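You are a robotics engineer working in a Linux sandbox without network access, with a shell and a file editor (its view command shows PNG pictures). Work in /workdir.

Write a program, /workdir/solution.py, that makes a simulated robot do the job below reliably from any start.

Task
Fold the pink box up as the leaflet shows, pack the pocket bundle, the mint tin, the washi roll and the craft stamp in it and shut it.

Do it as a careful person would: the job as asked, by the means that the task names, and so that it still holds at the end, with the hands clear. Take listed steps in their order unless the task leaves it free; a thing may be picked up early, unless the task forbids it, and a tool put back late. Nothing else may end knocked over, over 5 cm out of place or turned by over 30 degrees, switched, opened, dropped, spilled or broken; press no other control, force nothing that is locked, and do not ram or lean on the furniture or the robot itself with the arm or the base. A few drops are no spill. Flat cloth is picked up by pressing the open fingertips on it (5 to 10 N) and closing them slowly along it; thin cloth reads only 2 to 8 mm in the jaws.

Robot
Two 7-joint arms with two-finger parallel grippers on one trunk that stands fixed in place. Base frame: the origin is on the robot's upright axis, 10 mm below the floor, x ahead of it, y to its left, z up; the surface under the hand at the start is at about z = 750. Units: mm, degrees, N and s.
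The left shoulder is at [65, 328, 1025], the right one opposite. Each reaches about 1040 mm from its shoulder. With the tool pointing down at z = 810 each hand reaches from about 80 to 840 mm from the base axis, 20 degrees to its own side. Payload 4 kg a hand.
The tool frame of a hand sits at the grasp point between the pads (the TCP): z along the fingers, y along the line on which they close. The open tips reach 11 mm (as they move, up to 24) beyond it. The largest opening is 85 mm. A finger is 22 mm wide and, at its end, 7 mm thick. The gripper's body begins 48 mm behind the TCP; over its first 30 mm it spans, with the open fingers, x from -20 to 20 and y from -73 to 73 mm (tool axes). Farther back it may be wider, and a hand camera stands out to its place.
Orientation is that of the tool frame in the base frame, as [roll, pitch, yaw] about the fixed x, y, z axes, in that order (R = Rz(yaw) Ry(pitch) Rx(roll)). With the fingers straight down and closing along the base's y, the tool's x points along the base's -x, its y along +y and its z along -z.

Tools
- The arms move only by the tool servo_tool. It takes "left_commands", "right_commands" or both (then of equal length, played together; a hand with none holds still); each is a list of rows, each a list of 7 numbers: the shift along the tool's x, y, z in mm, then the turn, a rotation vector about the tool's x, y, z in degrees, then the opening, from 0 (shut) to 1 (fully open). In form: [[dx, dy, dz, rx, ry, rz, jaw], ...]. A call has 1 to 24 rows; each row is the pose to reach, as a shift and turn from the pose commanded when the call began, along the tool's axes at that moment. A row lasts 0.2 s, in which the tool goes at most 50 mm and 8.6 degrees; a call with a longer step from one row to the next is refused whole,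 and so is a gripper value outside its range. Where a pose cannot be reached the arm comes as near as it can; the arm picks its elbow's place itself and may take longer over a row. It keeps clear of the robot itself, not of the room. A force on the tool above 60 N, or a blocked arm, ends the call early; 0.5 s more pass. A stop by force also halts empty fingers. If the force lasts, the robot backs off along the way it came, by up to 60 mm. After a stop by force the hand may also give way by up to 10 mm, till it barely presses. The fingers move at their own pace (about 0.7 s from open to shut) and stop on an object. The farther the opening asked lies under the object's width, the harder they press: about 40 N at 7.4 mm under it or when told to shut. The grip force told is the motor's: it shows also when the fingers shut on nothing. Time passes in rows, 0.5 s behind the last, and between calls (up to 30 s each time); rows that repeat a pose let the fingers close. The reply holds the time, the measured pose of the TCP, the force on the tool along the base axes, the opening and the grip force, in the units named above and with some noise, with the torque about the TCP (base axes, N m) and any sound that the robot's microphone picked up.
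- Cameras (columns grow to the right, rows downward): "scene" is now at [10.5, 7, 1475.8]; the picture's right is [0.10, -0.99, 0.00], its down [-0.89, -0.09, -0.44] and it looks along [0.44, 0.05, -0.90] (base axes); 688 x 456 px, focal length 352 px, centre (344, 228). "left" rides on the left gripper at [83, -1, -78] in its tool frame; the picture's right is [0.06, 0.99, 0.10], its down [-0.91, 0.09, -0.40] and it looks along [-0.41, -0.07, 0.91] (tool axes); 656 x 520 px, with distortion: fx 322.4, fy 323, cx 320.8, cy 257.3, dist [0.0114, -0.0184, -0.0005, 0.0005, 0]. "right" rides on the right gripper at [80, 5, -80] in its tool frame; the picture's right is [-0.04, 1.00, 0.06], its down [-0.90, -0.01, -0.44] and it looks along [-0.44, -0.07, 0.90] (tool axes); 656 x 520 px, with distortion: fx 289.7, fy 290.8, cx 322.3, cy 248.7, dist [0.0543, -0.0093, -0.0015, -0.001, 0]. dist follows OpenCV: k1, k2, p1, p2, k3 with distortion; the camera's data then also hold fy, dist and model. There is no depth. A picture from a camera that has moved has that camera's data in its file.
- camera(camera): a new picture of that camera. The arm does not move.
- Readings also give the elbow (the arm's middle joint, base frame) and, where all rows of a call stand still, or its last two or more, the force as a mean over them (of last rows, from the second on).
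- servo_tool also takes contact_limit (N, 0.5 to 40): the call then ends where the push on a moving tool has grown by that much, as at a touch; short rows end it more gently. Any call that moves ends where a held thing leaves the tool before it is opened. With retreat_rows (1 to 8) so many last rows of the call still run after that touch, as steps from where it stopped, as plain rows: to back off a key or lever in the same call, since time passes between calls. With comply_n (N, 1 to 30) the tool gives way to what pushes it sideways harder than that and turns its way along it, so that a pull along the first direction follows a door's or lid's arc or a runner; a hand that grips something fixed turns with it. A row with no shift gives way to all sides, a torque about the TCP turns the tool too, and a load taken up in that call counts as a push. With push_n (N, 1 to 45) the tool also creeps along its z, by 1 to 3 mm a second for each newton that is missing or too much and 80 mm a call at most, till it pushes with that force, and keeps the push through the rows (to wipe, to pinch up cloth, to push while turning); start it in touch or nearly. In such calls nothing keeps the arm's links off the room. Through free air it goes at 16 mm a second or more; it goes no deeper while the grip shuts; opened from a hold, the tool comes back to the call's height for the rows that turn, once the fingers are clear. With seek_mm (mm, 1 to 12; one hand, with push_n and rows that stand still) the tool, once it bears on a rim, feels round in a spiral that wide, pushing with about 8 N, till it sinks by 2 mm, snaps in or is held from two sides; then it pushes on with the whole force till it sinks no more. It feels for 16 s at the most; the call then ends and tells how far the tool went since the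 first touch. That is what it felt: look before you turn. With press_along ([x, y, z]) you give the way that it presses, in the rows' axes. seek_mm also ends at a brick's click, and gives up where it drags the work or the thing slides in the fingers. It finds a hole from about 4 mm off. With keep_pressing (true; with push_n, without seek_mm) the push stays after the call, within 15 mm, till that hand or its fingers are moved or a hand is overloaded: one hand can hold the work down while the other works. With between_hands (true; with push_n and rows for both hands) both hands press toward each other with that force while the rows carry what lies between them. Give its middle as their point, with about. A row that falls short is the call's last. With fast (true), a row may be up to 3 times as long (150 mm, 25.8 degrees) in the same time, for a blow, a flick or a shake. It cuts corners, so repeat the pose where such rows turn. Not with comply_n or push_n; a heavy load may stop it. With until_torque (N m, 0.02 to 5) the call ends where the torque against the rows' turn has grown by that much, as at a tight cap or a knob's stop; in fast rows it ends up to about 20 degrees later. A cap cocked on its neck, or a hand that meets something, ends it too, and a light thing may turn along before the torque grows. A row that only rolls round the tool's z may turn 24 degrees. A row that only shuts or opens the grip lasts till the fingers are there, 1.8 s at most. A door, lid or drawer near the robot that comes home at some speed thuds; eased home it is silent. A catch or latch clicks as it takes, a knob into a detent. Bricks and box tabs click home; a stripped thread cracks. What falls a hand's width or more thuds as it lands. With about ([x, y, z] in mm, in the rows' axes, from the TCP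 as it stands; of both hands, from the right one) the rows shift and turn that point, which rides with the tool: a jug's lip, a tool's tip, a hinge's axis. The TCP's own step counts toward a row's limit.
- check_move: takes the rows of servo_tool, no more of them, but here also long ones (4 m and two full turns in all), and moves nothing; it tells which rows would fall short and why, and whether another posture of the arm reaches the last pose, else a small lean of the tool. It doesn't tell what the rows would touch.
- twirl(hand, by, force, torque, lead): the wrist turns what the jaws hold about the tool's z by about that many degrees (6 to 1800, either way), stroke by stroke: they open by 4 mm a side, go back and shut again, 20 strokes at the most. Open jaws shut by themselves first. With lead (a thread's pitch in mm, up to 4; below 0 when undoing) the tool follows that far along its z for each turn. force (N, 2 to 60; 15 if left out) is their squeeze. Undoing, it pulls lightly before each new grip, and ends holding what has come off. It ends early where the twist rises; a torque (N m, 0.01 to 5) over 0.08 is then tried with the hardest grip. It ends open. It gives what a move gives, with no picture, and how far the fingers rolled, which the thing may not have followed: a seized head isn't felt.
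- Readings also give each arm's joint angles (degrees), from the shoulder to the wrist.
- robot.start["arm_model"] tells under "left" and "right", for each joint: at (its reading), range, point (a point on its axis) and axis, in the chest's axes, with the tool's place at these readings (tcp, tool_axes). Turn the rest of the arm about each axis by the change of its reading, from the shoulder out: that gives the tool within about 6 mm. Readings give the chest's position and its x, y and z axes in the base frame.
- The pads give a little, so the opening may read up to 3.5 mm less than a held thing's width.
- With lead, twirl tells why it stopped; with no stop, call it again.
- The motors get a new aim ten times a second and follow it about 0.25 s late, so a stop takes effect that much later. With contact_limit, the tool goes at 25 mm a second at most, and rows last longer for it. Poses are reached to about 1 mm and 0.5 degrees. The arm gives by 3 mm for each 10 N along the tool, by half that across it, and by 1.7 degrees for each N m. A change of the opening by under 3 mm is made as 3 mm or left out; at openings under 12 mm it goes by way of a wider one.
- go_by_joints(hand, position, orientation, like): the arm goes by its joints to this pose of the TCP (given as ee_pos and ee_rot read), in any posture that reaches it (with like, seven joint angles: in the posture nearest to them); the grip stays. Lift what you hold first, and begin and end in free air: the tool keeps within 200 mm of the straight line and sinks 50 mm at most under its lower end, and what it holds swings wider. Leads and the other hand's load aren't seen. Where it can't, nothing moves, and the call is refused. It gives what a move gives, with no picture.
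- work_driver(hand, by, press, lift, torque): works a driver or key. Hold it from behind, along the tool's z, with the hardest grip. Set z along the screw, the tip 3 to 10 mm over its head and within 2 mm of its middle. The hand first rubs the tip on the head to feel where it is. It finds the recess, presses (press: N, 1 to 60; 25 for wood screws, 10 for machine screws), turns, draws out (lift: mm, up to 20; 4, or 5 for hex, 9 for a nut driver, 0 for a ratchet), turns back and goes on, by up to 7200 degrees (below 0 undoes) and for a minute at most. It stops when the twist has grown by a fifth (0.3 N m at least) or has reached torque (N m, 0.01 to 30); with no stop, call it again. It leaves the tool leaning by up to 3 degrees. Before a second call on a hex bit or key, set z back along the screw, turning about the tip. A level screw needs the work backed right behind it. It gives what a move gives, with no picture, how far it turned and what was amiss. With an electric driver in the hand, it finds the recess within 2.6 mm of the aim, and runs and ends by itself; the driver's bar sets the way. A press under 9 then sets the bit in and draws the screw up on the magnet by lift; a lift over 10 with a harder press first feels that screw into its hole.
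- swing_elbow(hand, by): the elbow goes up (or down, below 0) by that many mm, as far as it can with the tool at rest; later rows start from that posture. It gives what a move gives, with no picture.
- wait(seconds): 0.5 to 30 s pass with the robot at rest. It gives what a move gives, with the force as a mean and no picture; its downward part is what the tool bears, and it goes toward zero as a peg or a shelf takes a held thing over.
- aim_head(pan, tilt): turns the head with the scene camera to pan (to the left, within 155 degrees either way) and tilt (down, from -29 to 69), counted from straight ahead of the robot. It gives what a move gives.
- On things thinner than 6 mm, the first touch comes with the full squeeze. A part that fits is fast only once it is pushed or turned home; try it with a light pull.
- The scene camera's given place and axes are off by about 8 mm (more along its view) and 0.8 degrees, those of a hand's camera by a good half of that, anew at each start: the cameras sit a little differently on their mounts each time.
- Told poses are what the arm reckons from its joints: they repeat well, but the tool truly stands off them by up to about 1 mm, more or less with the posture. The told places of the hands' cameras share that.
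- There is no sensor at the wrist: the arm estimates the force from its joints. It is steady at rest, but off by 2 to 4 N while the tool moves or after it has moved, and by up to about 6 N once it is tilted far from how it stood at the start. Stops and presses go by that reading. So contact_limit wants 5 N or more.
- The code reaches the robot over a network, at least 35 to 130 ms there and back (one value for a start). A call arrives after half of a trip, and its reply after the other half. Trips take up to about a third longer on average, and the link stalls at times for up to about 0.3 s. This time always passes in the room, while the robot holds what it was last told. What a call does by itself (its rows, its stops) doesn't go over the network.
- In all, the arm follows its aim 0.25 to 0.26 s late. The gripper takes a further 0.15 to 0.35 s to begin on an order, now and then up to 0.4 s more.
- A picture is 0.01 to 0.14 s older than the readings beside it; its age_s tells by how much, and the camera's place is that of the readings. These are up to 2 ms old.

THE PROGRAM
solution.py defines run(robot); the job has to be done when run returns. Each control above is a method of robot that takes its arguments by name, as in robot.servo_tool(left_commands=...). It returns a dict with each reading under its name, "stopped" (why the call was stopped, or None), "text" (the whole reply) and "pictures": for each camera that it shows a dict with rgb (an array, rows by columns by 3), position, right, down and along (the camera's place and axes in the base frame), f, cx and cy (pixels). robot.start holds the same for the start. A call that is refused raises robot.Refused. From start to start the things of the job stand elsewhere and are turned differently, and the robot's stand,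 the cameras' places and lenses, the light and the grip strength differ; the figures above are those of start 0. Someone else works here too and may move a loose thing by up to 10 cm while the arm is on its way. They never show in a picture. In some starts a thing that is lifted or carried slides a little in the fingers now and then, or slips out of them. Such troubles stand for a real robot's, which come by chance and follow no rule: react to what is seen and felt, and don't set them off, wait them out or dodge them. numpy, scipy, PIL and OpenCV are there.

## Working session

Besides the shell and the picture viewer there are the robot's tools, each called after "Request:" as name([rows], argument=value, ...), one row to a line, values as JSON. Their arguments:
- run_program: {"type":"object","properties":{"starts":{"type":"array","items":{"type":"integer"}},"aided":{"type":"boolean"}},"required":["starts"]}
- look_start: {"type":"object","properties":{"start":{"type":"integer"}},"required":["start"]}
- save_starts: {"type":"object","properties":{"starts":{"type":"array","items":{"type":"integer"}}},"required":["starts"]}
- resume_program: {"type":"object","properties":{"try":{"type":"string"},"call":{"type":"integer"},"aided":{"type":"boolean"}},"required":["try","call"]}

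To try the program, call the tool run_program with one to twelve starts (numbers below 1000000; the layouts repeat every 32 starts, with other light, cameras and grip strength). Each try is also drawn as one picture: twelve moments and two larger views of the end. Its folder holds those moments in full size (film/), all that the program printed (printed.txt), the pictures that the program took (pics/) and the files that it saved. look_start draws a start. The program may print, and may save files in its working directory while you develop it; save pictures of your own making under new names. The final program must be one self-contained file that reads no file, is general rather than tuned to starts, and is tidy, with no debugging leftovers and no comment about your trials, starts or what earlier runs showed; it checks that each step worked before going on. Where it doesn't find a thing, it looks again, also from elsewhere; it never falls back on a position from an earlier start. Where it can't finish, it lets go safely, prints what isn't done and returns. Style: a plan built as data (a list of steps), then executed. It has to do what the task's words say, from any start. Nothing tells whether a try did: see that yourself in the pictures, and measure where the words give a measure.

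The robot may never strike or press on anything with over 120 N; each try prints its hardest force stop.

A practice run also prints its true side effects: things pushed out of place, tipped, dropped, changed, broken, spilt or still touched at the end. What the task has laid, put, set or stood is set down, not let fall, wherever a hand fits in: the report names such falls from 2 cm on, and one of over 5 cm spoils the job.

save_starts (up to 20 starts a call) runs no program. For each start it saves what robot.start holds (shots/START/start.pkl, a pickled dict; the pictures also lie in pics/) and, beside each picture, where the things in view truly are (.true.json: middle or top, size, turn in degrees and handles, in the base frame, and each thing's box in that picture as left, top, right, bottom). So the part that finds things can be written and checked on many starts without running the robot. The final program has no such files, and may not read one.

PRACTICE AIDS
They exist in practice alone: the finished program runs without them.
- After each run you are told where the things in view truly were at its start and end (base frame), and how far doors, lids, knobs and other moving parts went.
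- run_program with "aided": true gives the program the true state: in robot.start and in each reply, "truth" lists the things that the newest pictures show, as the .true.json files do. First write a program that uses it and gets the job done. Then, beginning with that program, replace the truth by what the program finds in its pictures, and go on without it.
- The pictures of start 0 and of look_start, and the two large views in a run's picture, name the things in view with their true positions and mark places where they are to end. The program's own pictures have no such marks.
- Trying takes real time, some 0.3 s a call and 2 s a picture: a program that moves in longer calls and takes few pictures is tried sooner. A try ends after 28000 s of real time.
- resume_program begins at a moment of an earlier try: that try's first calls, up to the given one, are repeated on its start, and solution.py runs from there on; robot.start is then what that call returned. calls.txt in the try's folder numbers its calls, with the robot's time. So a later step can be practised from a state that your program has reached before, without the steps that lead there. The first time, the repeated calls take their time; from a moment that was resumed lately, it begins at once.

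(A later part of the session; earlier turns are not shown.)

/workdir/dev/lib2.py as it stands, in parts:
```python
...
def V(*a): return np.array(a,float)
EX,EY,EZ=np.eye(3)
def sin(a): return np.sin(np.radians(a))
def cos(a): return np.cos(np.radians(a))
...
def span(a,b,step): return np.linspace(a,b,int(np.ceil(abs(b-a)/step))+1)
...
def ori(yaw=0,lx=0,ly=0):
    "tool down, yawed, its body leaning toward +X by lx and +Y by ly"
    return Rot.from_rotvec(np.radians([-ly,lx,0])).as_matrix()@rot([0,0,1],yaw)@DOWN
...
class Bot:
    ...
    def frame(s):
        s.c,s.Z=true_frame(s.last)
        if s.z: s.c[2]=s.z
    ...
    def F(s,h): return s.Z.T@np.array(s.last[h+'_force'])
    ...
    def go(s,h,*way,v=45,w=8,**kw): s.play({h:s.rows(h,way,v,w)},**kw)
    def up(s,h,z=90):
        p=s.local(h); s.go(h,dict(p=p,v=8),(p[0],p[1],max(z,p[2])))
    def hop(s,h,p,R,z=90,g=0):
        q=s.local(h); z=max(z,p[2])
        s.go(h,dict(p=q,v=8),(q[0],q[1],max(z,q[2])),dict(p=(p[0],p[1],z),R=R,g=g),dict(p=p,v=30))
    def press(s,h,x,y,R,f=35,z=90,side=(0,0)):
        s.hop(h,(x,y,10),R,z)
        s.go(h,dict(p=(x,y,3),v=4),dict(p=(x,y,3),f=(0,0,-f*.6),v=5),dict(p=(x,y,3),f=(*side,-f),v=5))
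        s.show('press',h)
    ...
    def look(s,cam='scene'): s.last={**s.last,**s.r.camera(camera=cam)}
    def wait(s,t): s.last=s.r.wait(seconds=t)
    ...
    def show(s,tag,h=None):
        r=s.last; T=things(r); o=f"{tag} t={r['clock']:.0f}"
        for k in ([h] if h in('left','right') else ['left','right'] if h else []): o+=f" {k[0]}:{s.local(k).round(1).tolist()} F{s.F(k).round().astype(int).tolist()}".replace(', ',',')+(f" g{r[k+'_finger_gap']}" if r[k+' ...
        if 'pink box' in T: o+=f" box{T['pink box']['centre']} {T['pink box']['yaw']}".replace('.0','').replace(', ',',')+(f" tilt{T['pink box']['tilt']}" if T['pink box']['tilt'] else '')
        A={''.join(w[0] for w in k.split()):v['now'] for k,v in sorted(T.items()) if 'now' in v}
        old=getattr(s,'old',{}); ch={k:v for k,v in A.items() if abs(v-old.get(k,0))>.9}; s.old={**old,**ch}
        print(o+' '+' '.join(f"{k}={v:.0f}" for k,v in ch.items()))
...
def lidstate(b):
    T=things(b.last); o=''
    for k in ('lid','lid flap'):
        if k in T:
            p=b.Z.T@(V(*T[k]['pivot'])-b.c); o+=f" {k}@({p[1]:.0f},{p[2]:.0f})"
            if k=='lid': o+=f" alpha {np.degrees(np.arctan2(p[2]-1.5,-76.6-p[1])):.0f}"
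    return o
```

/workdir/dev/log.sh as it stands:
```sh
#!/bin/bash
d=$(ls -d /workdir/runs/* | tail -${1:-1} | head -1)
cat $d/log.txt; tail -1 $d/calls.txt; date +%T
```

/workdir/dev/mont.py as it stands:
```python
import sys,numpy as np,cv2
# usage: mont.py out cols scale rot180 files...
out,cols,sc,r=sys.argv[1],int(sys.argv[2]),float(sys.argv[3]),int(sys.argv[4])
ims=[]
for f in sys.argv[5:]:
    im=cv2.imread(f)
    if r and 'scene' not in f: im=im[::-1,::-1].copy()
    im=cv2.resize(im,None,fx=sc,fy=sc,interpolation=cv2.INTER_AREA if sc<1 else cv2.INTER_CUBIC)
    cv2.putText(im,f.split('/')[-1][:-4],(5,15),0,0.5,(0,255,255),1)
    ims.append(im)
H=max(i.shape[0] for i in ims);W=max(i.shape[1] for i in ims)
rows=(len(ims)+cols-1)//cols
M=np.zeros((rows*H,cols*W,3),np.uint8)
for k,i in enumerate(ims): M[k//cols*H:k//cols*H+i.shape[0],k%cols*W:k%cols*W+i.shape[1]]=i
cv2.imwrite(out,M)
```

Request:
resume_program(try="034_start3", call=165, aided=true)

```text
start 3: the program ran to its end; ended at 525 s after 24 calls; force stops 0; side effects: swap box is still touched; swap box lid is still touched; picture: runs/037_start3/film.png
truly, at the start (base frame, mm): pink box middle [444.0, -170.0, 737.0], turned 177.0 degrees; pocket bundle middle [429.0, 64.0, 745.0], turned -117.0 degrees; pink box inside top [444.0, -172.0, 739.0], turned 177.0 degrees; mint tin middle [495.0, 166.0, 745.0], turned 39.0 degrees; washi roll middle [515.0, 58.0, 745.0], turned 25.0 degrees; craft stamp middle [398.0, 171.0, 746.0], turned 159.0 degrees; pink box back wall middle [439.0, -272.0, 737.0], turned to -0.0 degrees (shut 90.0, open 0.0); pink box left back ear middle [545.0, -276.0, 737.0], turned to 0.0 degrees (shut 90.0, open 0.0); pink box left side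 middle [550.0, -176.0, 737.0], turned to -0.0 degrees (shut 90.0, open 0.0); pink box lid middle [434.0, -368.0, 737.0], turned to 0.0 degrees (shut 90.0, open 0.0); pink box left lid wing middle [530.0, -375.0, 737.0], turned to 0.0 degrees (shut 90.0, open 0.0); pink box right back ear middle [333.0, -266.0, 737.0], turned to 0.0 degrees (shut 90.0, open 0.0); pink box right side middle [338.0, -165.0, 737.0], turned to -0.0 degrees (shut 90.0, open 0.0); pink box right lid wing middle [338.0, -366.0, 737.0], turned to 0.0 degrees (shut 90.0, open 0.0); pink box front wall middle [449.0, -69.0, 737.0], turned to -0.0 degrees (shut 90.0, open 0.0); pink box left front ear middle [554.0, -73.0, 737.0], turned to -0.0 degrees (shut 90.0, open 0.0)
truly, at the end (base frame, mm): pink box middle [448.0, -83.0, 737.0], turned 177.0 degrees; pocket bundle middle [429.0, 64.0, 745.0], turned -117.0 degrees; pink box inside top [447.0, -85.0, 739.0], turned 177.0 degrees; mint tin middle [495.0, 166.0, 745.0], turned 39.0 degrees; washi roll middle [515.0, 58.0, 745.0], turned 25.0 degrees; craft stamp middle [398.0, 171.0, 746.0], turned 159.0 degrees; pink box inner wall middle [451.0, -14.0, 762.0], turned to 90.3 degrees (shut 90.0, open 0.0); pink box front wall middle [451.0, -7.0, 762.0], turned to 89.4 degrees (shut 90.0, open 0.0); pink box wall top middle [451.0, -10.0, 786.0], turned to 88.9 degrees (shut 90.0, open 0.0); pink box left front ear middle [503.0, -12.0, 762.0], turned to 89.6 degrees (shut 90.0, open 0.0); pink box lid flap middle [447.0, -97.0, 828.0], turned to 103.0 degrees (shut 90.0, open 0.0); pink box right side middle [366.0, -80.0, 762.0], turned to 90.3 degrees (shut 90.0, open 0.0); pink box left side middle [529.0, -87.0, 762.0], turned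 to 89.2 degrees (shut 90.0, open 0.0); pink box right back ear middle [375.0, -128.0, 762.0], turned to 156.9 degrees (shut 90.0, open 0.0); pink box left back ear middle [516.0, -135.0, 762.0], turned to 155.4 degrees (shut 90.0, open 0.0); pink box lid middle [444.0, -158.0, 794.0], turned to 127.4 degrees (shut 90.0, open 0.0)
truly, parts that move: pink box back wall turns from 90 (shut) to 0 (open) degrees: -0 at the start, -0 to 15.6 on the way, 15.2 at the end; pink box left back ear turns from 90 (shut) to 0 (open) degrees: 0 at the start, 0 to 155.4 on the way, 155.4 at the end; pink box left side turns from 90 (shut) to 0 (open) degrees: -0 at the start, -0 to 89.2 on the way, 89.2 at the end; pink box lid turns from 90 (shut) to 0 (open) degrees: 0 at the start, 0 to 127.8 on the way, 127.4 at the end; pink box left lid wing turns from 90 (shut) to 0 (open) degrees: 0 at the start, 0 to 97.5 on the way, 97.4 at the end; pink box right back ear turns from 90 (shut) to 0 (open) degrees: 0 at the start, 0 to 156.9 on the way, 156.9 at the end; pink box right side turns from 90 (shut) to 0 (open) degrees: -0 at the start, -0 to 90.3 on the way, 90.3 at the end; pink box right lid wing turns from 90 (shut) to 0 (open) degrees: 0 at the start, 0 to 112.4 on the way, 112.4 at the end
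```

```bash
cd /workdir; dev/log.sh; python3 dev/mont.py v/a.png 3 .9 0 runs/037_start3/pics/*scene.png
```

```text
['pink box', 'pocket bundle', 'inside', 'mint tin', 'washi roll', 'craft stamp', 'wall top', 'lid flap', 'front wall', 'inner wall', 'left front ear', 'right front ear', 'right side', 'left side', 'left lid wing', 'right lid wing']
press t=493 l:[-0.1,24.7,2.5] F[1,0,21] box[447,-87,737] 177 fw=89 iw=90 lbe=86 lfe=90 ls=89 rbe=85 rfe=90 rs=90 wt=89
edge t=497 r:[-0.9,-280.8,-0.2] F[2,-8,4] box[447,-87,737] 177 llw=97 lf=103
15.0 lid@(-126,8) alpha 8 lid flap@(-262,50) t=499 r:[-0.7,-273.3,47.9] F[2,-7,3] box[447,-87,737] 177 l=9
30.0 lid@(-126,2) alpha 1 lid flap@(-237,93) t=501 r:[-0.5,-246.9,89.0] F[0,-6,5] box[447,-87,737] 177 l=38
45.0 lid@(-125,1) alpha -0 lid flap@(-199,124) t=502 r:[0.5,-206.8,116.2] F[-3,-18,29] box[447,-86,737] 177 l=59
55.0 lid@(-121,10) alpha 11 lid flap@(-155,149) t=504 r:[-0.5,-150.4,85.9] F[1,-3,4] box[447,-83,737] 177 l=66 rlw=92
65.0 lid@(-122,6) alpha 6 lid flap@(-91,146) t=506 r:[-0.1,-117.8,58.8] F[0,-11,13] box[447,-83,737] 177 bw=6 l=96
80.0 lid@(-122,4) alpha 3 lid flap@(-29,113) t=508 r:[-1.2,-93.2,43.9] F[0,-7,17] box[447,-83,737] 177 bw=3 l=127 rlw=108
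92.0 lid@(-120,14) alpha 16 lid flap@(-6,101) t=510 r:[-1.1,-87.0,46.1] F[2,-4,16] box[447,-83,737] 177 bw=16 rlw=108
rest lid flap@(-21,109) t=524 box[448,-83,737] 177 lbe=155 rbe=157
189 524.6 s camera
02:58:08
```

View /workdir/v/a.png

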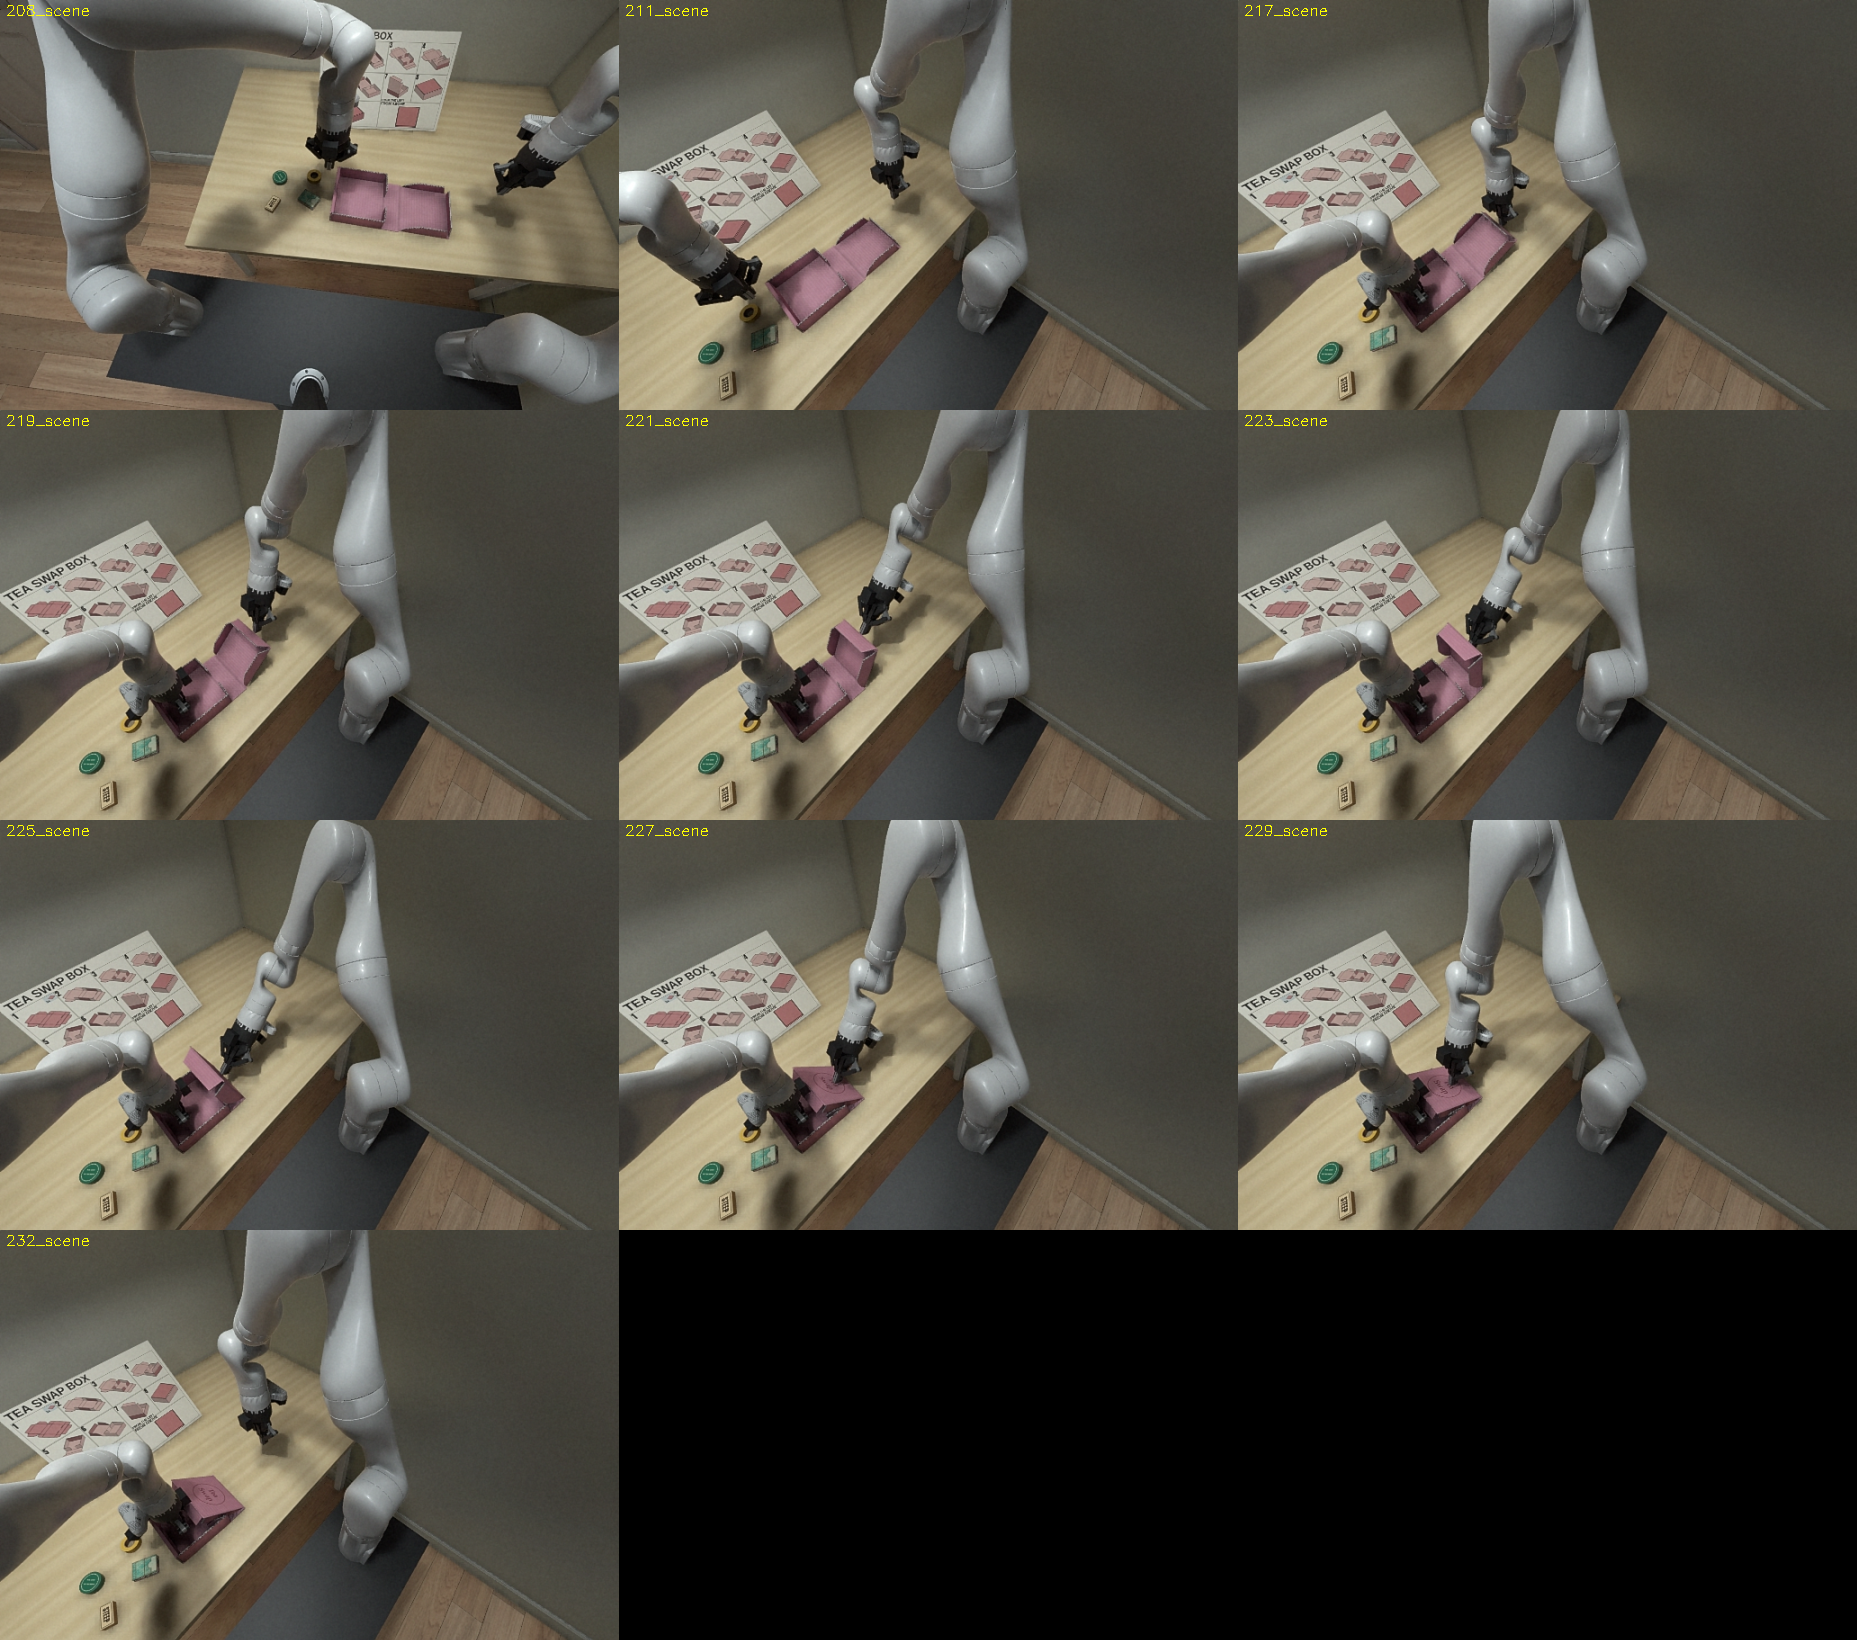

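```bash
cd /workdir; cat dev/lib2.py > solution.py; cat >> solution.py <<'E'
H=V(0,-76.6,1.5)
def lidpt(x,s,d,al,be):
    "point s along the lid and d inside it"
    th=al+be
    return H+V(x,-49.1*cos(al)-s*cos(th)+d*sin(th),49.1*sin(al)+s*sin(th)+d*cos(th))
def run(robot):
    b=Bot(robot,735.8); h='right'
    robot.aim_head(pan=-40,tilt=50)
    b.hop(h,(0,-330,130),ori(-90),130); b.look()
    b.press('left',30,25,ori(90),f=22); b.frame()
    b.go(h,dict(p=lidpt(-75,110,70,0,0),R=ori(-90,0,-42),g=32),dict(p=lidpt(-75,58,20,0,0),v=20),dict(p=lidpt(-76,58,20,0,0),g=0,n=6)); b.show('pinch',h)
    for A in (span(0,20,4),span(20,40,4),span(40,64,4)):
        b.go(h,*[dict(p=lidpt(-76,58,20,a,0),R=ori(-90,0,a-42)) for a in A]); b.show(f'{A[-1]}'+lidstate(b),h)
    b.look(); b.wait(3)
    b.go(h,*[dict(p=lidpt(-76,58,20,a,0),R=ori(-90,0,a-42)) for a in span(64,36,7)],dict(p=lidpt(-76,58,20,36,0),g=32,n=5),dict(p=lidpt(-76,70,70,36,0),v=20))
    b.go(h,(-76,-200,200),dict(p=(0,-290,200),g=0),dict(p=(0,-280,90),R=ori(-90,0,-45))); b.look();b.show('rest'+lidstate(b))
    def Q(al,be,s=108,f=1.2):
        th=al+be; R=ori(-90,0,-np.interp(th,[30,70,120,180],[48,42,10,10])); n=V(0,sin(th),cos(th))
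        return dict(p=lidpt(0,s,-1.5,al,be)+11*R[:,0],R=R,f=f*n)
    b.go(h,Q(22,0,f=0),v=15); b.show('under'+lidstate(b),h)
    for A in (span(22,50,4),span(50,70,4),span(70,90,4)):
        b.go(h,*[Q(a,0) for a in A]); b.look(); b.show(f'{A[-1]}'+lidstate(b),h)
    b.go(h,Q(90,5),Q(90,10),Q(90,15)); b.wait(10); b.show('held'+lidstate(b),h)
    b.go(h,*[Q(a,0,f=0) for a in span(90,30,8)],dict(p=(0,-280,90))); b.look(); b.show('rest'+lidstate(b))
    b.up('left',110); b.look(); b.show('free'+lidstate(b))
E
```

```text
(no output)
```

Request:
resume_program(try="034_start3", call=165, aided=true)

```text
start 3: the program ran to its end; ended at 534 s after 27 calls; force stops 1, the hardest at 87 N; side effects: none; picture: runs/038_start3/film.png
truly, at the start (base frame, mm): pink box middle [444.0, -170.0, 737.0], turned 177.0 degrees; pocket bundle middle [429.0, 64.0, 745.0], turned -117.0 degrees; pink box inside top [444.0, -172.0, 739.0], turned 177.0 degrees; mint tin middle [495.0, 166.0, 745.0], turned 39.0 degrees; washi roll middle [515.0, 58.0, 745.0], turned 25.0 degrees; craft stamp middle [398.0, 171.0, 746.0], turned 159.0 degrees; pink box back wall middle [439.0, -272.0, 737.0], turned to -0.0 degrees (shut 90.0, open 0.0); pink box left back ear middle [545.0, -276.0, 737.0], turned to 0.0 degrees (shut 90.0, open 0.0); pink box left side middle [550.0, -176.0, 737.0], turned to -0.0 degrees (shut 90.0, open 0.0); pink box lid middle [434.0, -368.0, 737.0], turned to 0.0 degrees (shut 90.0, open 0.0); pink box left lid wing middle [530.0, -375.0, 737.0], turned to 0.0 degrees (shut 90.0, open 0.0); pink box right back ear middle [333.0, -266.0, 737.0], turned to 0.0 degrees (shut 90.0, open 0.0); pink box right side middle [338.0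, -165.0, 737.0], turned to -0.0 degrees (shut 90.0, open 0.0); pink box right lid wing middle [338.0, -366.0, 737.0], turned to 0.0 degrees (shut 90.0, open 0.0); pink box front wall middle [449.0, -69.0, 737.0], turned to -0.0 degrees (shut 90.0, open 0.0); pink box left front ear middle [554.0, -73.0, 737.0], turned to -0.0 degrees (shut 90.0, open 0.0)
truly, at the end (base frame, mm): pink box middle [447.0, -91.0, 737.0], turned 178.0 degrees; pocket bundle middle [429.0, 64.0, 745.0], turned -117.0 degrees; pink box inside top [446.0, -93.0, 739.0], turned 178.0 degrees; mint tin middle [495.0, 166.0, 745.0], turned 39.0 degrees; washi roll middle [515.0, 58.0, 745.0], turned 25.0 degrees; craft stamp middle [398.0, 171.0, 746.0], turned 159.0 degrees; pink box lid flap middle [437.0, -349.0, 804.0], turned to 90.0 degrees (shut 90.0, open 0.0); pink box wall top middle [449.0, -18.0, 786.0], turned to 88.9 degrees (shut 90.0, open 0.0); pink box left front ear middle [502.0, -20.0, 762.0], turned to 89.6 degrees (shut 90.0, open 0.0); pink box inner wall middle [449.0, -22.0, 762.0], turned to 90.3 degrees (shut 90.0, open 0.0); pink box front wall middle [449.0, -15.0, 762.0], turned to 89.4 degrees (shut 90.0, open 0.0); pink box left side middle [528.0, -94.0, 762.0], turned to 89.2 degrees (shut 90.0, open 0.0); pink box lid middle [439.0, -285.0, 768.0], turned to -2.7 degrees (shut 90.0, open 0.0); pink box right lid wing middle [363.0, -280.0, 787.0], turned to 90.2 degrees (shut 90.0, open 0.0); pink box left lid wing middle [514.0, -286.0, 786.0], turned to 97.4 degrees (shut 90.0, open 0.0); pink box left back ear middle [498.0, -168.0, 762.0], turned to 87.0 degrees (shut 90.0, open 0.0)
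truly, parts that move: pink box back wall turns from 90 (shut) to 0 (open) degrees: -0 at the start, -0 to 15.6 on the way, 15.6 at the end; pink box left back ear turns from 90 (shut) to 0 (open) degrees: 0 at the start, 0 to 87.2 on the way, 87 at the end; pink box left side turns from 90 (shut) to 0 (open) degrees: -0 at the start, -0 to 89.2 on the way, 89.2 at the end; pink box lid turns from 90 (shut) to 0 (open) degrees: 0 at the start, -4.1 to 1.7 on the way, -2.7 at the end; pink box left lid wing turns from 90 (shut) to 0 (open) degrees: 0 at the start, 0 to 97.5 on the way, 97.4 at the end; pink box right back ear turns from 90 (shut) to 0 (open) degrees: 0 at the start, 0 to 86 on the way, 86 at the end; pink box right side turns from 90 (shut) to 0 (open) degrees: -0 at the start, -0 to 90.3 on the way, 90.3 at the end; pink box right lid wing turns from 90 (shut) to 0 (open) degrees: 0 at the start, 0 to 92.1 on the way, 90.2 at the end
```

```bash
cd /workdir; dev/log.sh
```

```text
press t=492 l:[30.9,25.1,2.5] F[2,0,22] box[447,-87,737] 177 fw=89 iw=90 lbe=86 lfe=90 ls=89 rbe=85 rfe=90 rs=90 wt=89
pinch t=497 r:[-77.1,-182.9,21.6] F[-1,-1,4] g2.7 box[447,-87,737] 177 lf=103 rlw=90
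20.0 lid@(-124,17) alpha 18 lid flap@(-258,67) t=499 r:[-76.5,-170.4,55.8] F[1,-1,-2] g2.7 box[447,-87,737] 177 l=1
40.0 lid@(-116,32) alpha 38 lid flap@(-224,125) t=501 r:[-76.5,-146.5,84.8] F[1,-2,0] g2.7 box[447,-88,737] 177 
   NOTE right hand out of reach, approached as far as the arm can: row 6 (row 6: the arm would meet the other arm; short by 3.0 mm and 1.0 degrees) [[54.2, 27.5, 24.8, 115.2, 3.4, 49.3, -126.6]]
64.0 lid@(-103,43) alpha 57 lid flap@(-178,165) t=502 r:[-76.3,-116.7,102.5] F[0,-3,1] g2.7 box[447,-88,737] 177 
   NOTE right hand out of reach, approached as far as the arm can: row 1 (row 1: the arm would meet the other arm; short by 13.0 mm and 5.0 degrees) [[54.4, 27.8, 24.8, 114.7, 3.5, 49.9, -126.9]]
   NOTE stopped in row 3 (left hand): the force on the tool passed its limit at 87 N (the readings are from after the stop);  
rest t=508 box[446,-91,737] 178 
under lid@(-129,10) alpha 9 lid flap@(-272,24) t=511 r:[-1.1,-231.8,49.9] F[1,-2,3] box[447,-91,737] 178 llw=97 l=-4 lf=92
50.0 lid@(-128,14) alpha 14 lid flap@(-269,46) t=513 r:[-1.5,-186.9,112.9] F[3,-2,2] box[447,-91,737] 178 l=-3
70.0 lid@(-128,14) alpha 14 t=515 r:[-1.8,-140.2,140.4] F[2,-3,3] box[447,-91,737] 178 
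90.0 t=517 r:[-1.0,-87.4,152.1] F[0,-1,2] box[447,-91,737] 178 bw=16
held t=529 r:[-1.3,-60.6,150.6] F[2,-2,2] box[447,-91,737] 178 
rest lid@(-128,15) alpha 15 lid flap@(-268,48) t=533 box[447,-91,737] 178 lf=90
free lid@(-128,15) alpha 15 lid flap@(-268,48) t=534 box[447,-91,737] 178 
192 534.4 s camera
03:00:21
```

```bash
cd /workdir; python3 - <<'E'
s=open('solution.py').read()
s=s.replace("b.press('left',30,25,ori(90),f=22)","b.press('left',25,15,ori(90,0,18),f=22)").replace("span(40,64,4)","span(40,52,4)").replace("span(64,36,7)","span(52,22,7)").replace("20,36,0)","20,22,0)").replace("70,36,0)","70,22,0)").replace("Q(22,0,f=0)","Q(14,0,f=0)").replace("span(22,50,4)","span(14,50,4)").replace("(-76,-200,200),dict(p=(0,-290,200),g=0),dict(p=(0,-280,90)","(-76,-200,160),dict(p=(0,-300,160),g=0),dict(p=(0,-295,50)")
open('solution.py','w').write(s)
E
```

```text
(no output)
```

Request:
resume_program(try="034_start3", call=165, aided=true)

```text
start 3: the program ran to its end; ended at 538 s after 27 calls; force stops 0; side effects: none; picture: runs/039_start3/film.png
truly, at the start (base frame, mm): pink box middle [444.0, -170.0, 737.0], turned 177.0 degrees; pocket bundle middle [429.0, 64.0, 745.0], turned -117.0 degrees; pink box inside top [444.0, -172.0, 739.0], turned 177.0 degrees; mint tin middle [495.0, 166.0, 745.0], turned 39.0 degrees; washi roll middle [515.0, 58.0, 745.0], turned 25.0 degrees; craft stamp middle [398.0, 171.0, 746.0], turned 159.0 degrees; pink box back wall middle [439.0, -272.0, 737.0], turned to -0.0 degrees (shut 90.0, open 0.0); pink box left back ear middle [545.0, -276.0, 737.0], turned to 0.0 degrees (shut 90.0, open 0.0); pink box left side middle [550.0, -176.0, 737.0], turned to -0.0 degrees (shut 90.0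, open 0.0); pink box lid middle [434.0, -368.0, 737.0], turned to 0.0 degrees (shut 90.0, open 0.0); pink box left lid wing middle [530.0, -375.0, 737.0], turned to 0.0 degrees (shut 90.0, open 0.0); pink box right back ear middle [333.0, -266.0, 737.0], turned to 0.0 degrees (shut 90.0, open 0.0); pink box right side middle [338.0, -165.0, 737.0], turned to -0.0 degrees (shut 90.0, open 0.0); pink box right lid wing middle [338.0, -366.0, 737.0], turned to 0.0 degrees (shut 90.0, open 0.0); pink box front wall middle [449.0, -69.0, 737.0], turned to -0.0 degrees (shut 90.0, open 0.0); pink box left front ear middle [554.0, -73.0, 737.0], turned to -0.0 degrees (shut 90.0, open 0.0)
truly, at the end (base frame, mm): pink box middle [447.0, -87.0, 737.0], turned 177.0 degrees; pocket bundle middle [429.0, 64.0, 745.0], turned -117.0 degrees; pink box inside top [447.0, -89.0, 739.0], turned 177.0 degrees; mint tin middle [495.0, 166.0, 745.0], turned 39.0 degrees; washi roll middle [515.0, 58.0, 745.0], turned 25.0 degrees; craft stamp middle [398.0, 171.0, 746.0], turned 159.0 degrees; pink box wall top middle [451.0, -13.0, 786.0], turned to 88.9 degrees (shut 90.0, open 0.0); pink box lid flap middle [437.0, -285.0, 881.0], turned to 102.8 degrees (shut 90.0, open 0.0); pink box inner wall middle [451.0, -17.0, 762.0], turned to 90.3 degrees (shut 90.0, open 0.0); pink box left front ear middle [504.0, -16.0, 762.0], turned to 89.6 degrees (shut 90.0, open 0.0); pink box front wall middle [451.0, -10.0, 762.0], turned to 89.4 degrees (shut 90.0, open 0.0); pink box left side middle [529.0, -91.0, 762.0], turned to 89.2 degrees (shut 90.0, open 0.0); pink box lid middle [439.0, -250.0, 821.0], turned to 0.4 degrees (shut 90.0, open 0.0); pink box left back ear middle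 [498.0, -164.0, 762.0], turned to 87.1 degrees (shut 90.0, open 0.0); pink box right side middle [366.0, -83.0, 762.0], turned to 90.3 degrees (shut 90.0, open 0.0); pink box right lid wing middle [362.0, -236.0, 837.0], turned to 90.1 degrees (shut 90.0, open 0.0)
truly, parts that move: pink box back wall turns from 90 (shut) to 0 (open) degrees: -0 at the start, -0 to 43.7 on the way, 43.7 at the end; pink box left back ear turns from 90 (shut) to 0 (open) degrees: 0 at the start, 0 to 87.1 on the way, 87.1 at the end; pink box left side turns from 90 (shut) to 0 (open) degrees: -0 at the start, -0 to 89.2 on the way, 89.2 at the end; pink box lid turns from 90 (shut) to 0 (open) degrees: 0 at the start, -0.3 to 14.4 on the way, 0.4 at the end; pink box left lid wing turns from 90 (shut) to 0 (open) degrees: 0 at the start, 0 to 97.5 on the way, 97.4 at the end; pink box right back ear turns from 90 (shut) to 0 (open) degrees: 0 at the start, 0 to 85.4 on the way, 85.4 at the end; pink box right side turns from 90 (shut) to 0 (open) degrees: -0 at the start, -0 to 90.3 on the way, 90.3 at the end; pink box right lid wing turns from 90 (shut) to 0 (open) degrees: 0 at the start, 0 to 92.1 on the way, 90.1 at the end
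```

```bash
cd /workdir; dev/log.sh
```

```text
press t=493 l:[25.1,14.7,5.7] F[0,2,26] box[447,-87,737] 177 fw=89 iw=90 lbe=86 lfe=90 ls=89 rbe=85 rfe=90 rs=90 wt=89
pinch t=498 r:[-77.1,-183.0,20.9] F[-1,0,4] g2.7 box[447,-87,737] 177 lf=103 rlw=90
20.0 lid@(-123,17) alpha 19 lid flap@(-257,67) t=500 r:[-76.6,-170.5,55.6] F[0,1,-2] g2.7 box[447,-87,737] 177 l=1
40.0 lid@(-115,32) alpha 39 lid flap@(-225,124) t=501 r:[-76.4,-147.1,84.7] F[3,-3,-1] g3.1 box[447,-88,737] 177 
52.0 lid@(-108,39) alpha 50 lid flap@(-196,152) t=503 r:[-76.6,-128.8,97.0] F[2,-4,1] g2.7 box[447,-88,737] 177 
rest lid@(-122,19) alpha 21 lid flap@(-256,70) t=513 box[447,-87,737] 177 l=-0
under lid@(-122,19) alpha 21 lid flap@(-256,70) t=515 r:[-0.2,-236.9,29.6] F[1,-3,3] box[447,-87,737] 177 llw=97
50.0 lid@(-111,36) alpha 45 lid flap@(-198,150) t=517 r:[-0.4,-186.0,113.7] F[1,-3,3] box[447,-87,737] 177 l=6
70.0 lid@(-98,45) alpha 64 lid flap@(-139,182) t=519 r:[-0.6,-138.6,141.3] F[2,-4,3] box[447,-87,737] 177 l=9
90.0 lid@(-82,50) alpha 84 lid flap@(-74,193) t=521 r:[-0.7,-86.8,153.3] F[2,-2,2] box[447,-87,737] 177 
held lid@(-76,50) alpha 91 lid flap@(-39,188) t=533 r:[0.4,-59.9,151.6] F[1,-4,1] box[447,-87,737] 177 l=14
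rest lid flap@(-215,135) t=536 box[447,-87,737] 177 bw=44
free lid@(-112,35) alpha 43 lid flap@(-215,134) t=538 box[447,-87,737] 177 l=0
192 538.4 s camera
03:02:04
```

```bash
cd /workdir; cp solution.py dev/exp_back.py; cat >> dev/lib2.py <<'E'
HB=V(0,-76.6,1.5)
def lidpt(x,s,d,al,be):
    "point s along the lid and d inside it"
    th=al+be
    return HB+V(x,-49.1*cos(al)-s*cos(th)+d*sin(th),49.1*sin(al)+s*sin(th)+d*cos(th))
E
cat dev/lib2.py > solution.py; cat >> solution.py <<'E'
def run(robot):
    b=Bot(robot,735.8); h='right'
    def Q(al,be,s=108,f=1.2):
        th=al+be; R=ori(-90,0,-np.interp(th,[30,70,120,180],[48,42,20,20])); n=V(0,sin(th),cos(th))
        return dict(p=lidpt(0,s,-1.5,al,be)+11*R[:,0]-n*max(0,22*R[:,0]@n),R=R,f=f*n+EY*min(1,be/40))
    R=ori(90,0,18)
    b.hop('left',V(0,84,42)+11*R[:,0],R); b.go('left',V(0,78,42)+11*R[:,0])
    b.go(h,dict(Q(36,0),p=(0,-270,80)),Q(36,0,f=0),v=15)
    b.go(h,*[Q(a,0) for a in span(36,90,5)]); b.show(f'90'+lidstate(b),'both')
    for B in (span(0,20,4),span(20,40,4),span(40,60,4),span(60,70,2),span(70,80,2),span(80,90,2)):
        b.go(h,*[Q(90,a) for a in B]); b.look(); b.show(f'{B[-1]}'+lidstate(b),'both')
        if np.linalg.norm(b.F(h))>12: return
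    b.go(h,dict(Q(90,90,f=12),n=4)); b.show(f'press'+lidstate(b),'both')
    b.wait(10); b.up(h,150); b.look(); b.show('free'+lidstate(b)); b.up('left',150); b.wait(10); b.look(); b.show('free'+lidstate(b)); b.look('right')
E
```

```text
(no output)
```

Request:
resume_program(try="039_start3", call=192, aided=true)

```text
start 3: the program ran to its end; ended at 584 s after 24 calls; force stops 0; side effects: swap box lid is still touched; picture: runs/040_start3/film.png
truly, at the start (base frame, mm): pink box middle [444.0, -170.0, 737.0], turned 177.0 degrees; pocket bundle middle [429.0, 64.0, 745.0], turned -117.0 degrees; pink box inside top [444.0, -172.0, 739.0], turned 177.0 degrees; mint tin middle [495.0, 166.0, 745.0], turned 39.0 degrees; washi roll middle [515.0, 58.0, 745.0], turned 25.0 degrees; craft stamp middle [398.0, 171.0, 746.0], turned 159.0 degrees; pink box back wall middle [439.0, -272.0, 737.0], turned to -0.0 degrees (shut 90.0, open 0.0); pink box left back ear middle [545.0, -276.0, 737.0], turned to 0.0 degrees (shut 90.0, open 0.0); pink box left side middle [550.0, -176.0, 737.0], turned to -0.0 degrees (shut 90.0, open 0.0); pink box lid middle [434.0, -368.0, 737.0], turned to 0.0 degrees (shut 90.0, open 0.0); pink box left lid wing middle [530.0, -375.0, 737.0], turned to 0.0 degrees (shut 90.0, open 0.0); pink box right back ear middle [333.0, -266.0, 737.0], turned to 0.0 degrees (shut 90.0, open 0.0); pink box right side middle [338.0, -165.0, 737.0], turned to -0.0 degrees (shut 90.0, open 0.0); pink box right lid wing middle [338.0, -366.0, 737.0], turned to 0.0 degrees (shut 90.0, open 0.0); pink box front wall middle [449.0, -69.0, 737.0], turned to -0.0 degrees (shut 90.0, open 0.0); pink box left front ear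 middle [554.0, -73.0, 737.0], turned to -0.0 degrees (shut 90.0, open 0.0)
truly, at the end (base frame, mm): pink box middle [446.0, -87.0, 737.0], turned 177.0 degrees; pocket bundle middle [429.0, 64.0, 745.0], turned -117.0 degrees; pink box inside top [446.0, -89.0, 739.0], turned 177.0 degrees; mint tin middle [495.0, 166.0, 745.0], turned 39.0 degrees; washi roll middle [515.0, 58.0, 745.0], turned 25.0 degrees; craft stamp middle [398.0, 171.0, 746.0], turned 159.0 degrees; pink box lid flap middle [448.0, -59.0, 865.0], turned to 102.4 degrees (shut 90.0, open 0.0); pink box lid middle [445.0, -121.0, 834.0], turned to 58.8 degrees (shut 90.0, open 0.0); pink box left lid wing middle [520.0, -110.0, 823.0], turned to 97.1 degrees (shut 90.0, open 0.0); pink box right lid wing middle [368.0, -103.0, 823.0], turned to 90.1 degrees (shut 90.0, open 0.0); pink box wall top middle [450.0, -14.0, 786.0], turned to 88.9 degrees (shut 90.0, open 0.0); pink box front wall middle [450.0, -10.0, 762.0], turned to 89.4 degrees (shut 90.0, open 0.0); pink box inner wall middle [450.0, -18.0, 762.0], turned to 90.3 degrees (shut 90.0, open 0.0); pink box left front ear middle [502.0, -16.0, 762.0], turned to 89.6 degrees (shut 90.0, open 0.0); pink box left side middle [528.0, -91.0, 762.0], turned to 89.5 degrees (shut 90.0, open 0.0); pink box right side middle [365.0, -83.0, 762.0], turned to 90.3 degrees (shut 90.0, open 0.0)
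truly, parts that move: pink box back wall turns from 90 (shut) to 0 (open) degrees: -0 at the start, -0 to 90.5 on the way, 90.5 at the end; pink box left back ear turns from 90 (shut) to 0 (open) degrees: 0 at the start, 0 to 87.1 on the way, 87.1 at the end; pink box left side turns from 90 (shut) to 0 (open) degrees: -0 at the start, -0 to 89.5 on the way, 89.5 at the end; pink box lid turns from 90 (shut) to 0 (open) degrees: 0 at the start, -0.3 to 92.9 on the way, 58.8 at the end; pink box left lid wing turns from 90 (shut) to 0 (open) degrees: 0 at the start, 0 to 97.5 on the way, 97.1 at the end; pink box right back ear turns from 90 (shut) to 0 (open) degrees: 0 at the start, 0 to 85.4 on the way, 85.4 at the end; pink box right side turns from 90 (shut) to 0 (open) degrees: -0 at the start, -0 to 90.3 on the way, 90.3 at the end; pink box right lid wing turns from 90 (shut) to 0 (open) degrees: 0 at the start, 0 to 92.1 on the way, 90.1 at the end
```

```bash
cd /workdir; dev/log.sh; python3 dev/mont.py v/a.png 3 .9 0 $(ls runs/040_start3/pics/*.png | tail -9)
```

```text
90 lid@(-79,52) alpha 87 lid flap@(-73,194) t=546 l:[0.1,89.2,38.4] F[2,0,0] r:[0.2,-85.3,152.7] F[1,-2,2] box[447,-87,738] 177 tilt1 fw=89 iw=90 lfe=90 llw=97 l=5 lf=103 rfe=90 rlw=90 rs=90 wt=89
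20.0 lid@(-76,52) alpha 90 lid flap@(-27,186) t=547 l:[0.1,89.3,38.4] F[2,1,0] r:[0.8,-50.4,147.8] F[2,-3,4] box[448,-87,738] 177 tilt1 l=19
40.0 lid@(-76,52) alpha 90 lid flap@(18,160) t=549 l:[0.1,89.2,38.4] F[2,0,0] r:[0.1,-17.3,129.8] F[2,-3,2] box[447,-87,738] 177 tilt1 l=40
60.0 lid@(-76,50) alpha 90 lid flap@(48,121) t=551 l:[0.1,89.1,38.4] F[2,0,0] r:[0.5,6.9,101.3] F[1,-1,2] box[448,-87,737] 177 bw=90 l=60
70.0 lid@(-76,50) alpha 90 lid flap@(58,98) t=553 l:[0.1,89.1,38.3] F[2,0,0] r:[0.9,14.2,83.8] F[3,-2,4] box[448,-87,737] 177 ls=89 l=70
80.0 lid@(-76,50) alpha 90 lid flap@(65,74) t=555 l:[0.1,89.1,38.4] F[2,0,0] r:[0.5,19.5,69.9] F[2,-3,4] box[448,-87,737] 177 l=80
90.0 lid@(-76,50) alpha 90 lid flap@(67,50) t=557 l:[0.1,89.1,38.3] F[2,0,0] r:[0.3,20.9,55.2] F[2,-2,4] box[448,-87,737] 177 l=90
press lid@(-77,50) alpha 89 lid flap@(66,43) t=558 l:[0.1,89.1,38.3] F[2,0,0] r:[-1.2,20.9,50.5] F[3,-1,7] box[446,-87,737] 177 l=93
free lid@(-87,49) alpha 77 lid flap@(17,147) t=571 box[446,-87,737] 177 l=59
free lid@(-87,49) alpha 77 lid flap@(18,147) t=584 box[446,-87,737] 177 
216 583.7 s camera
03:05:03
```

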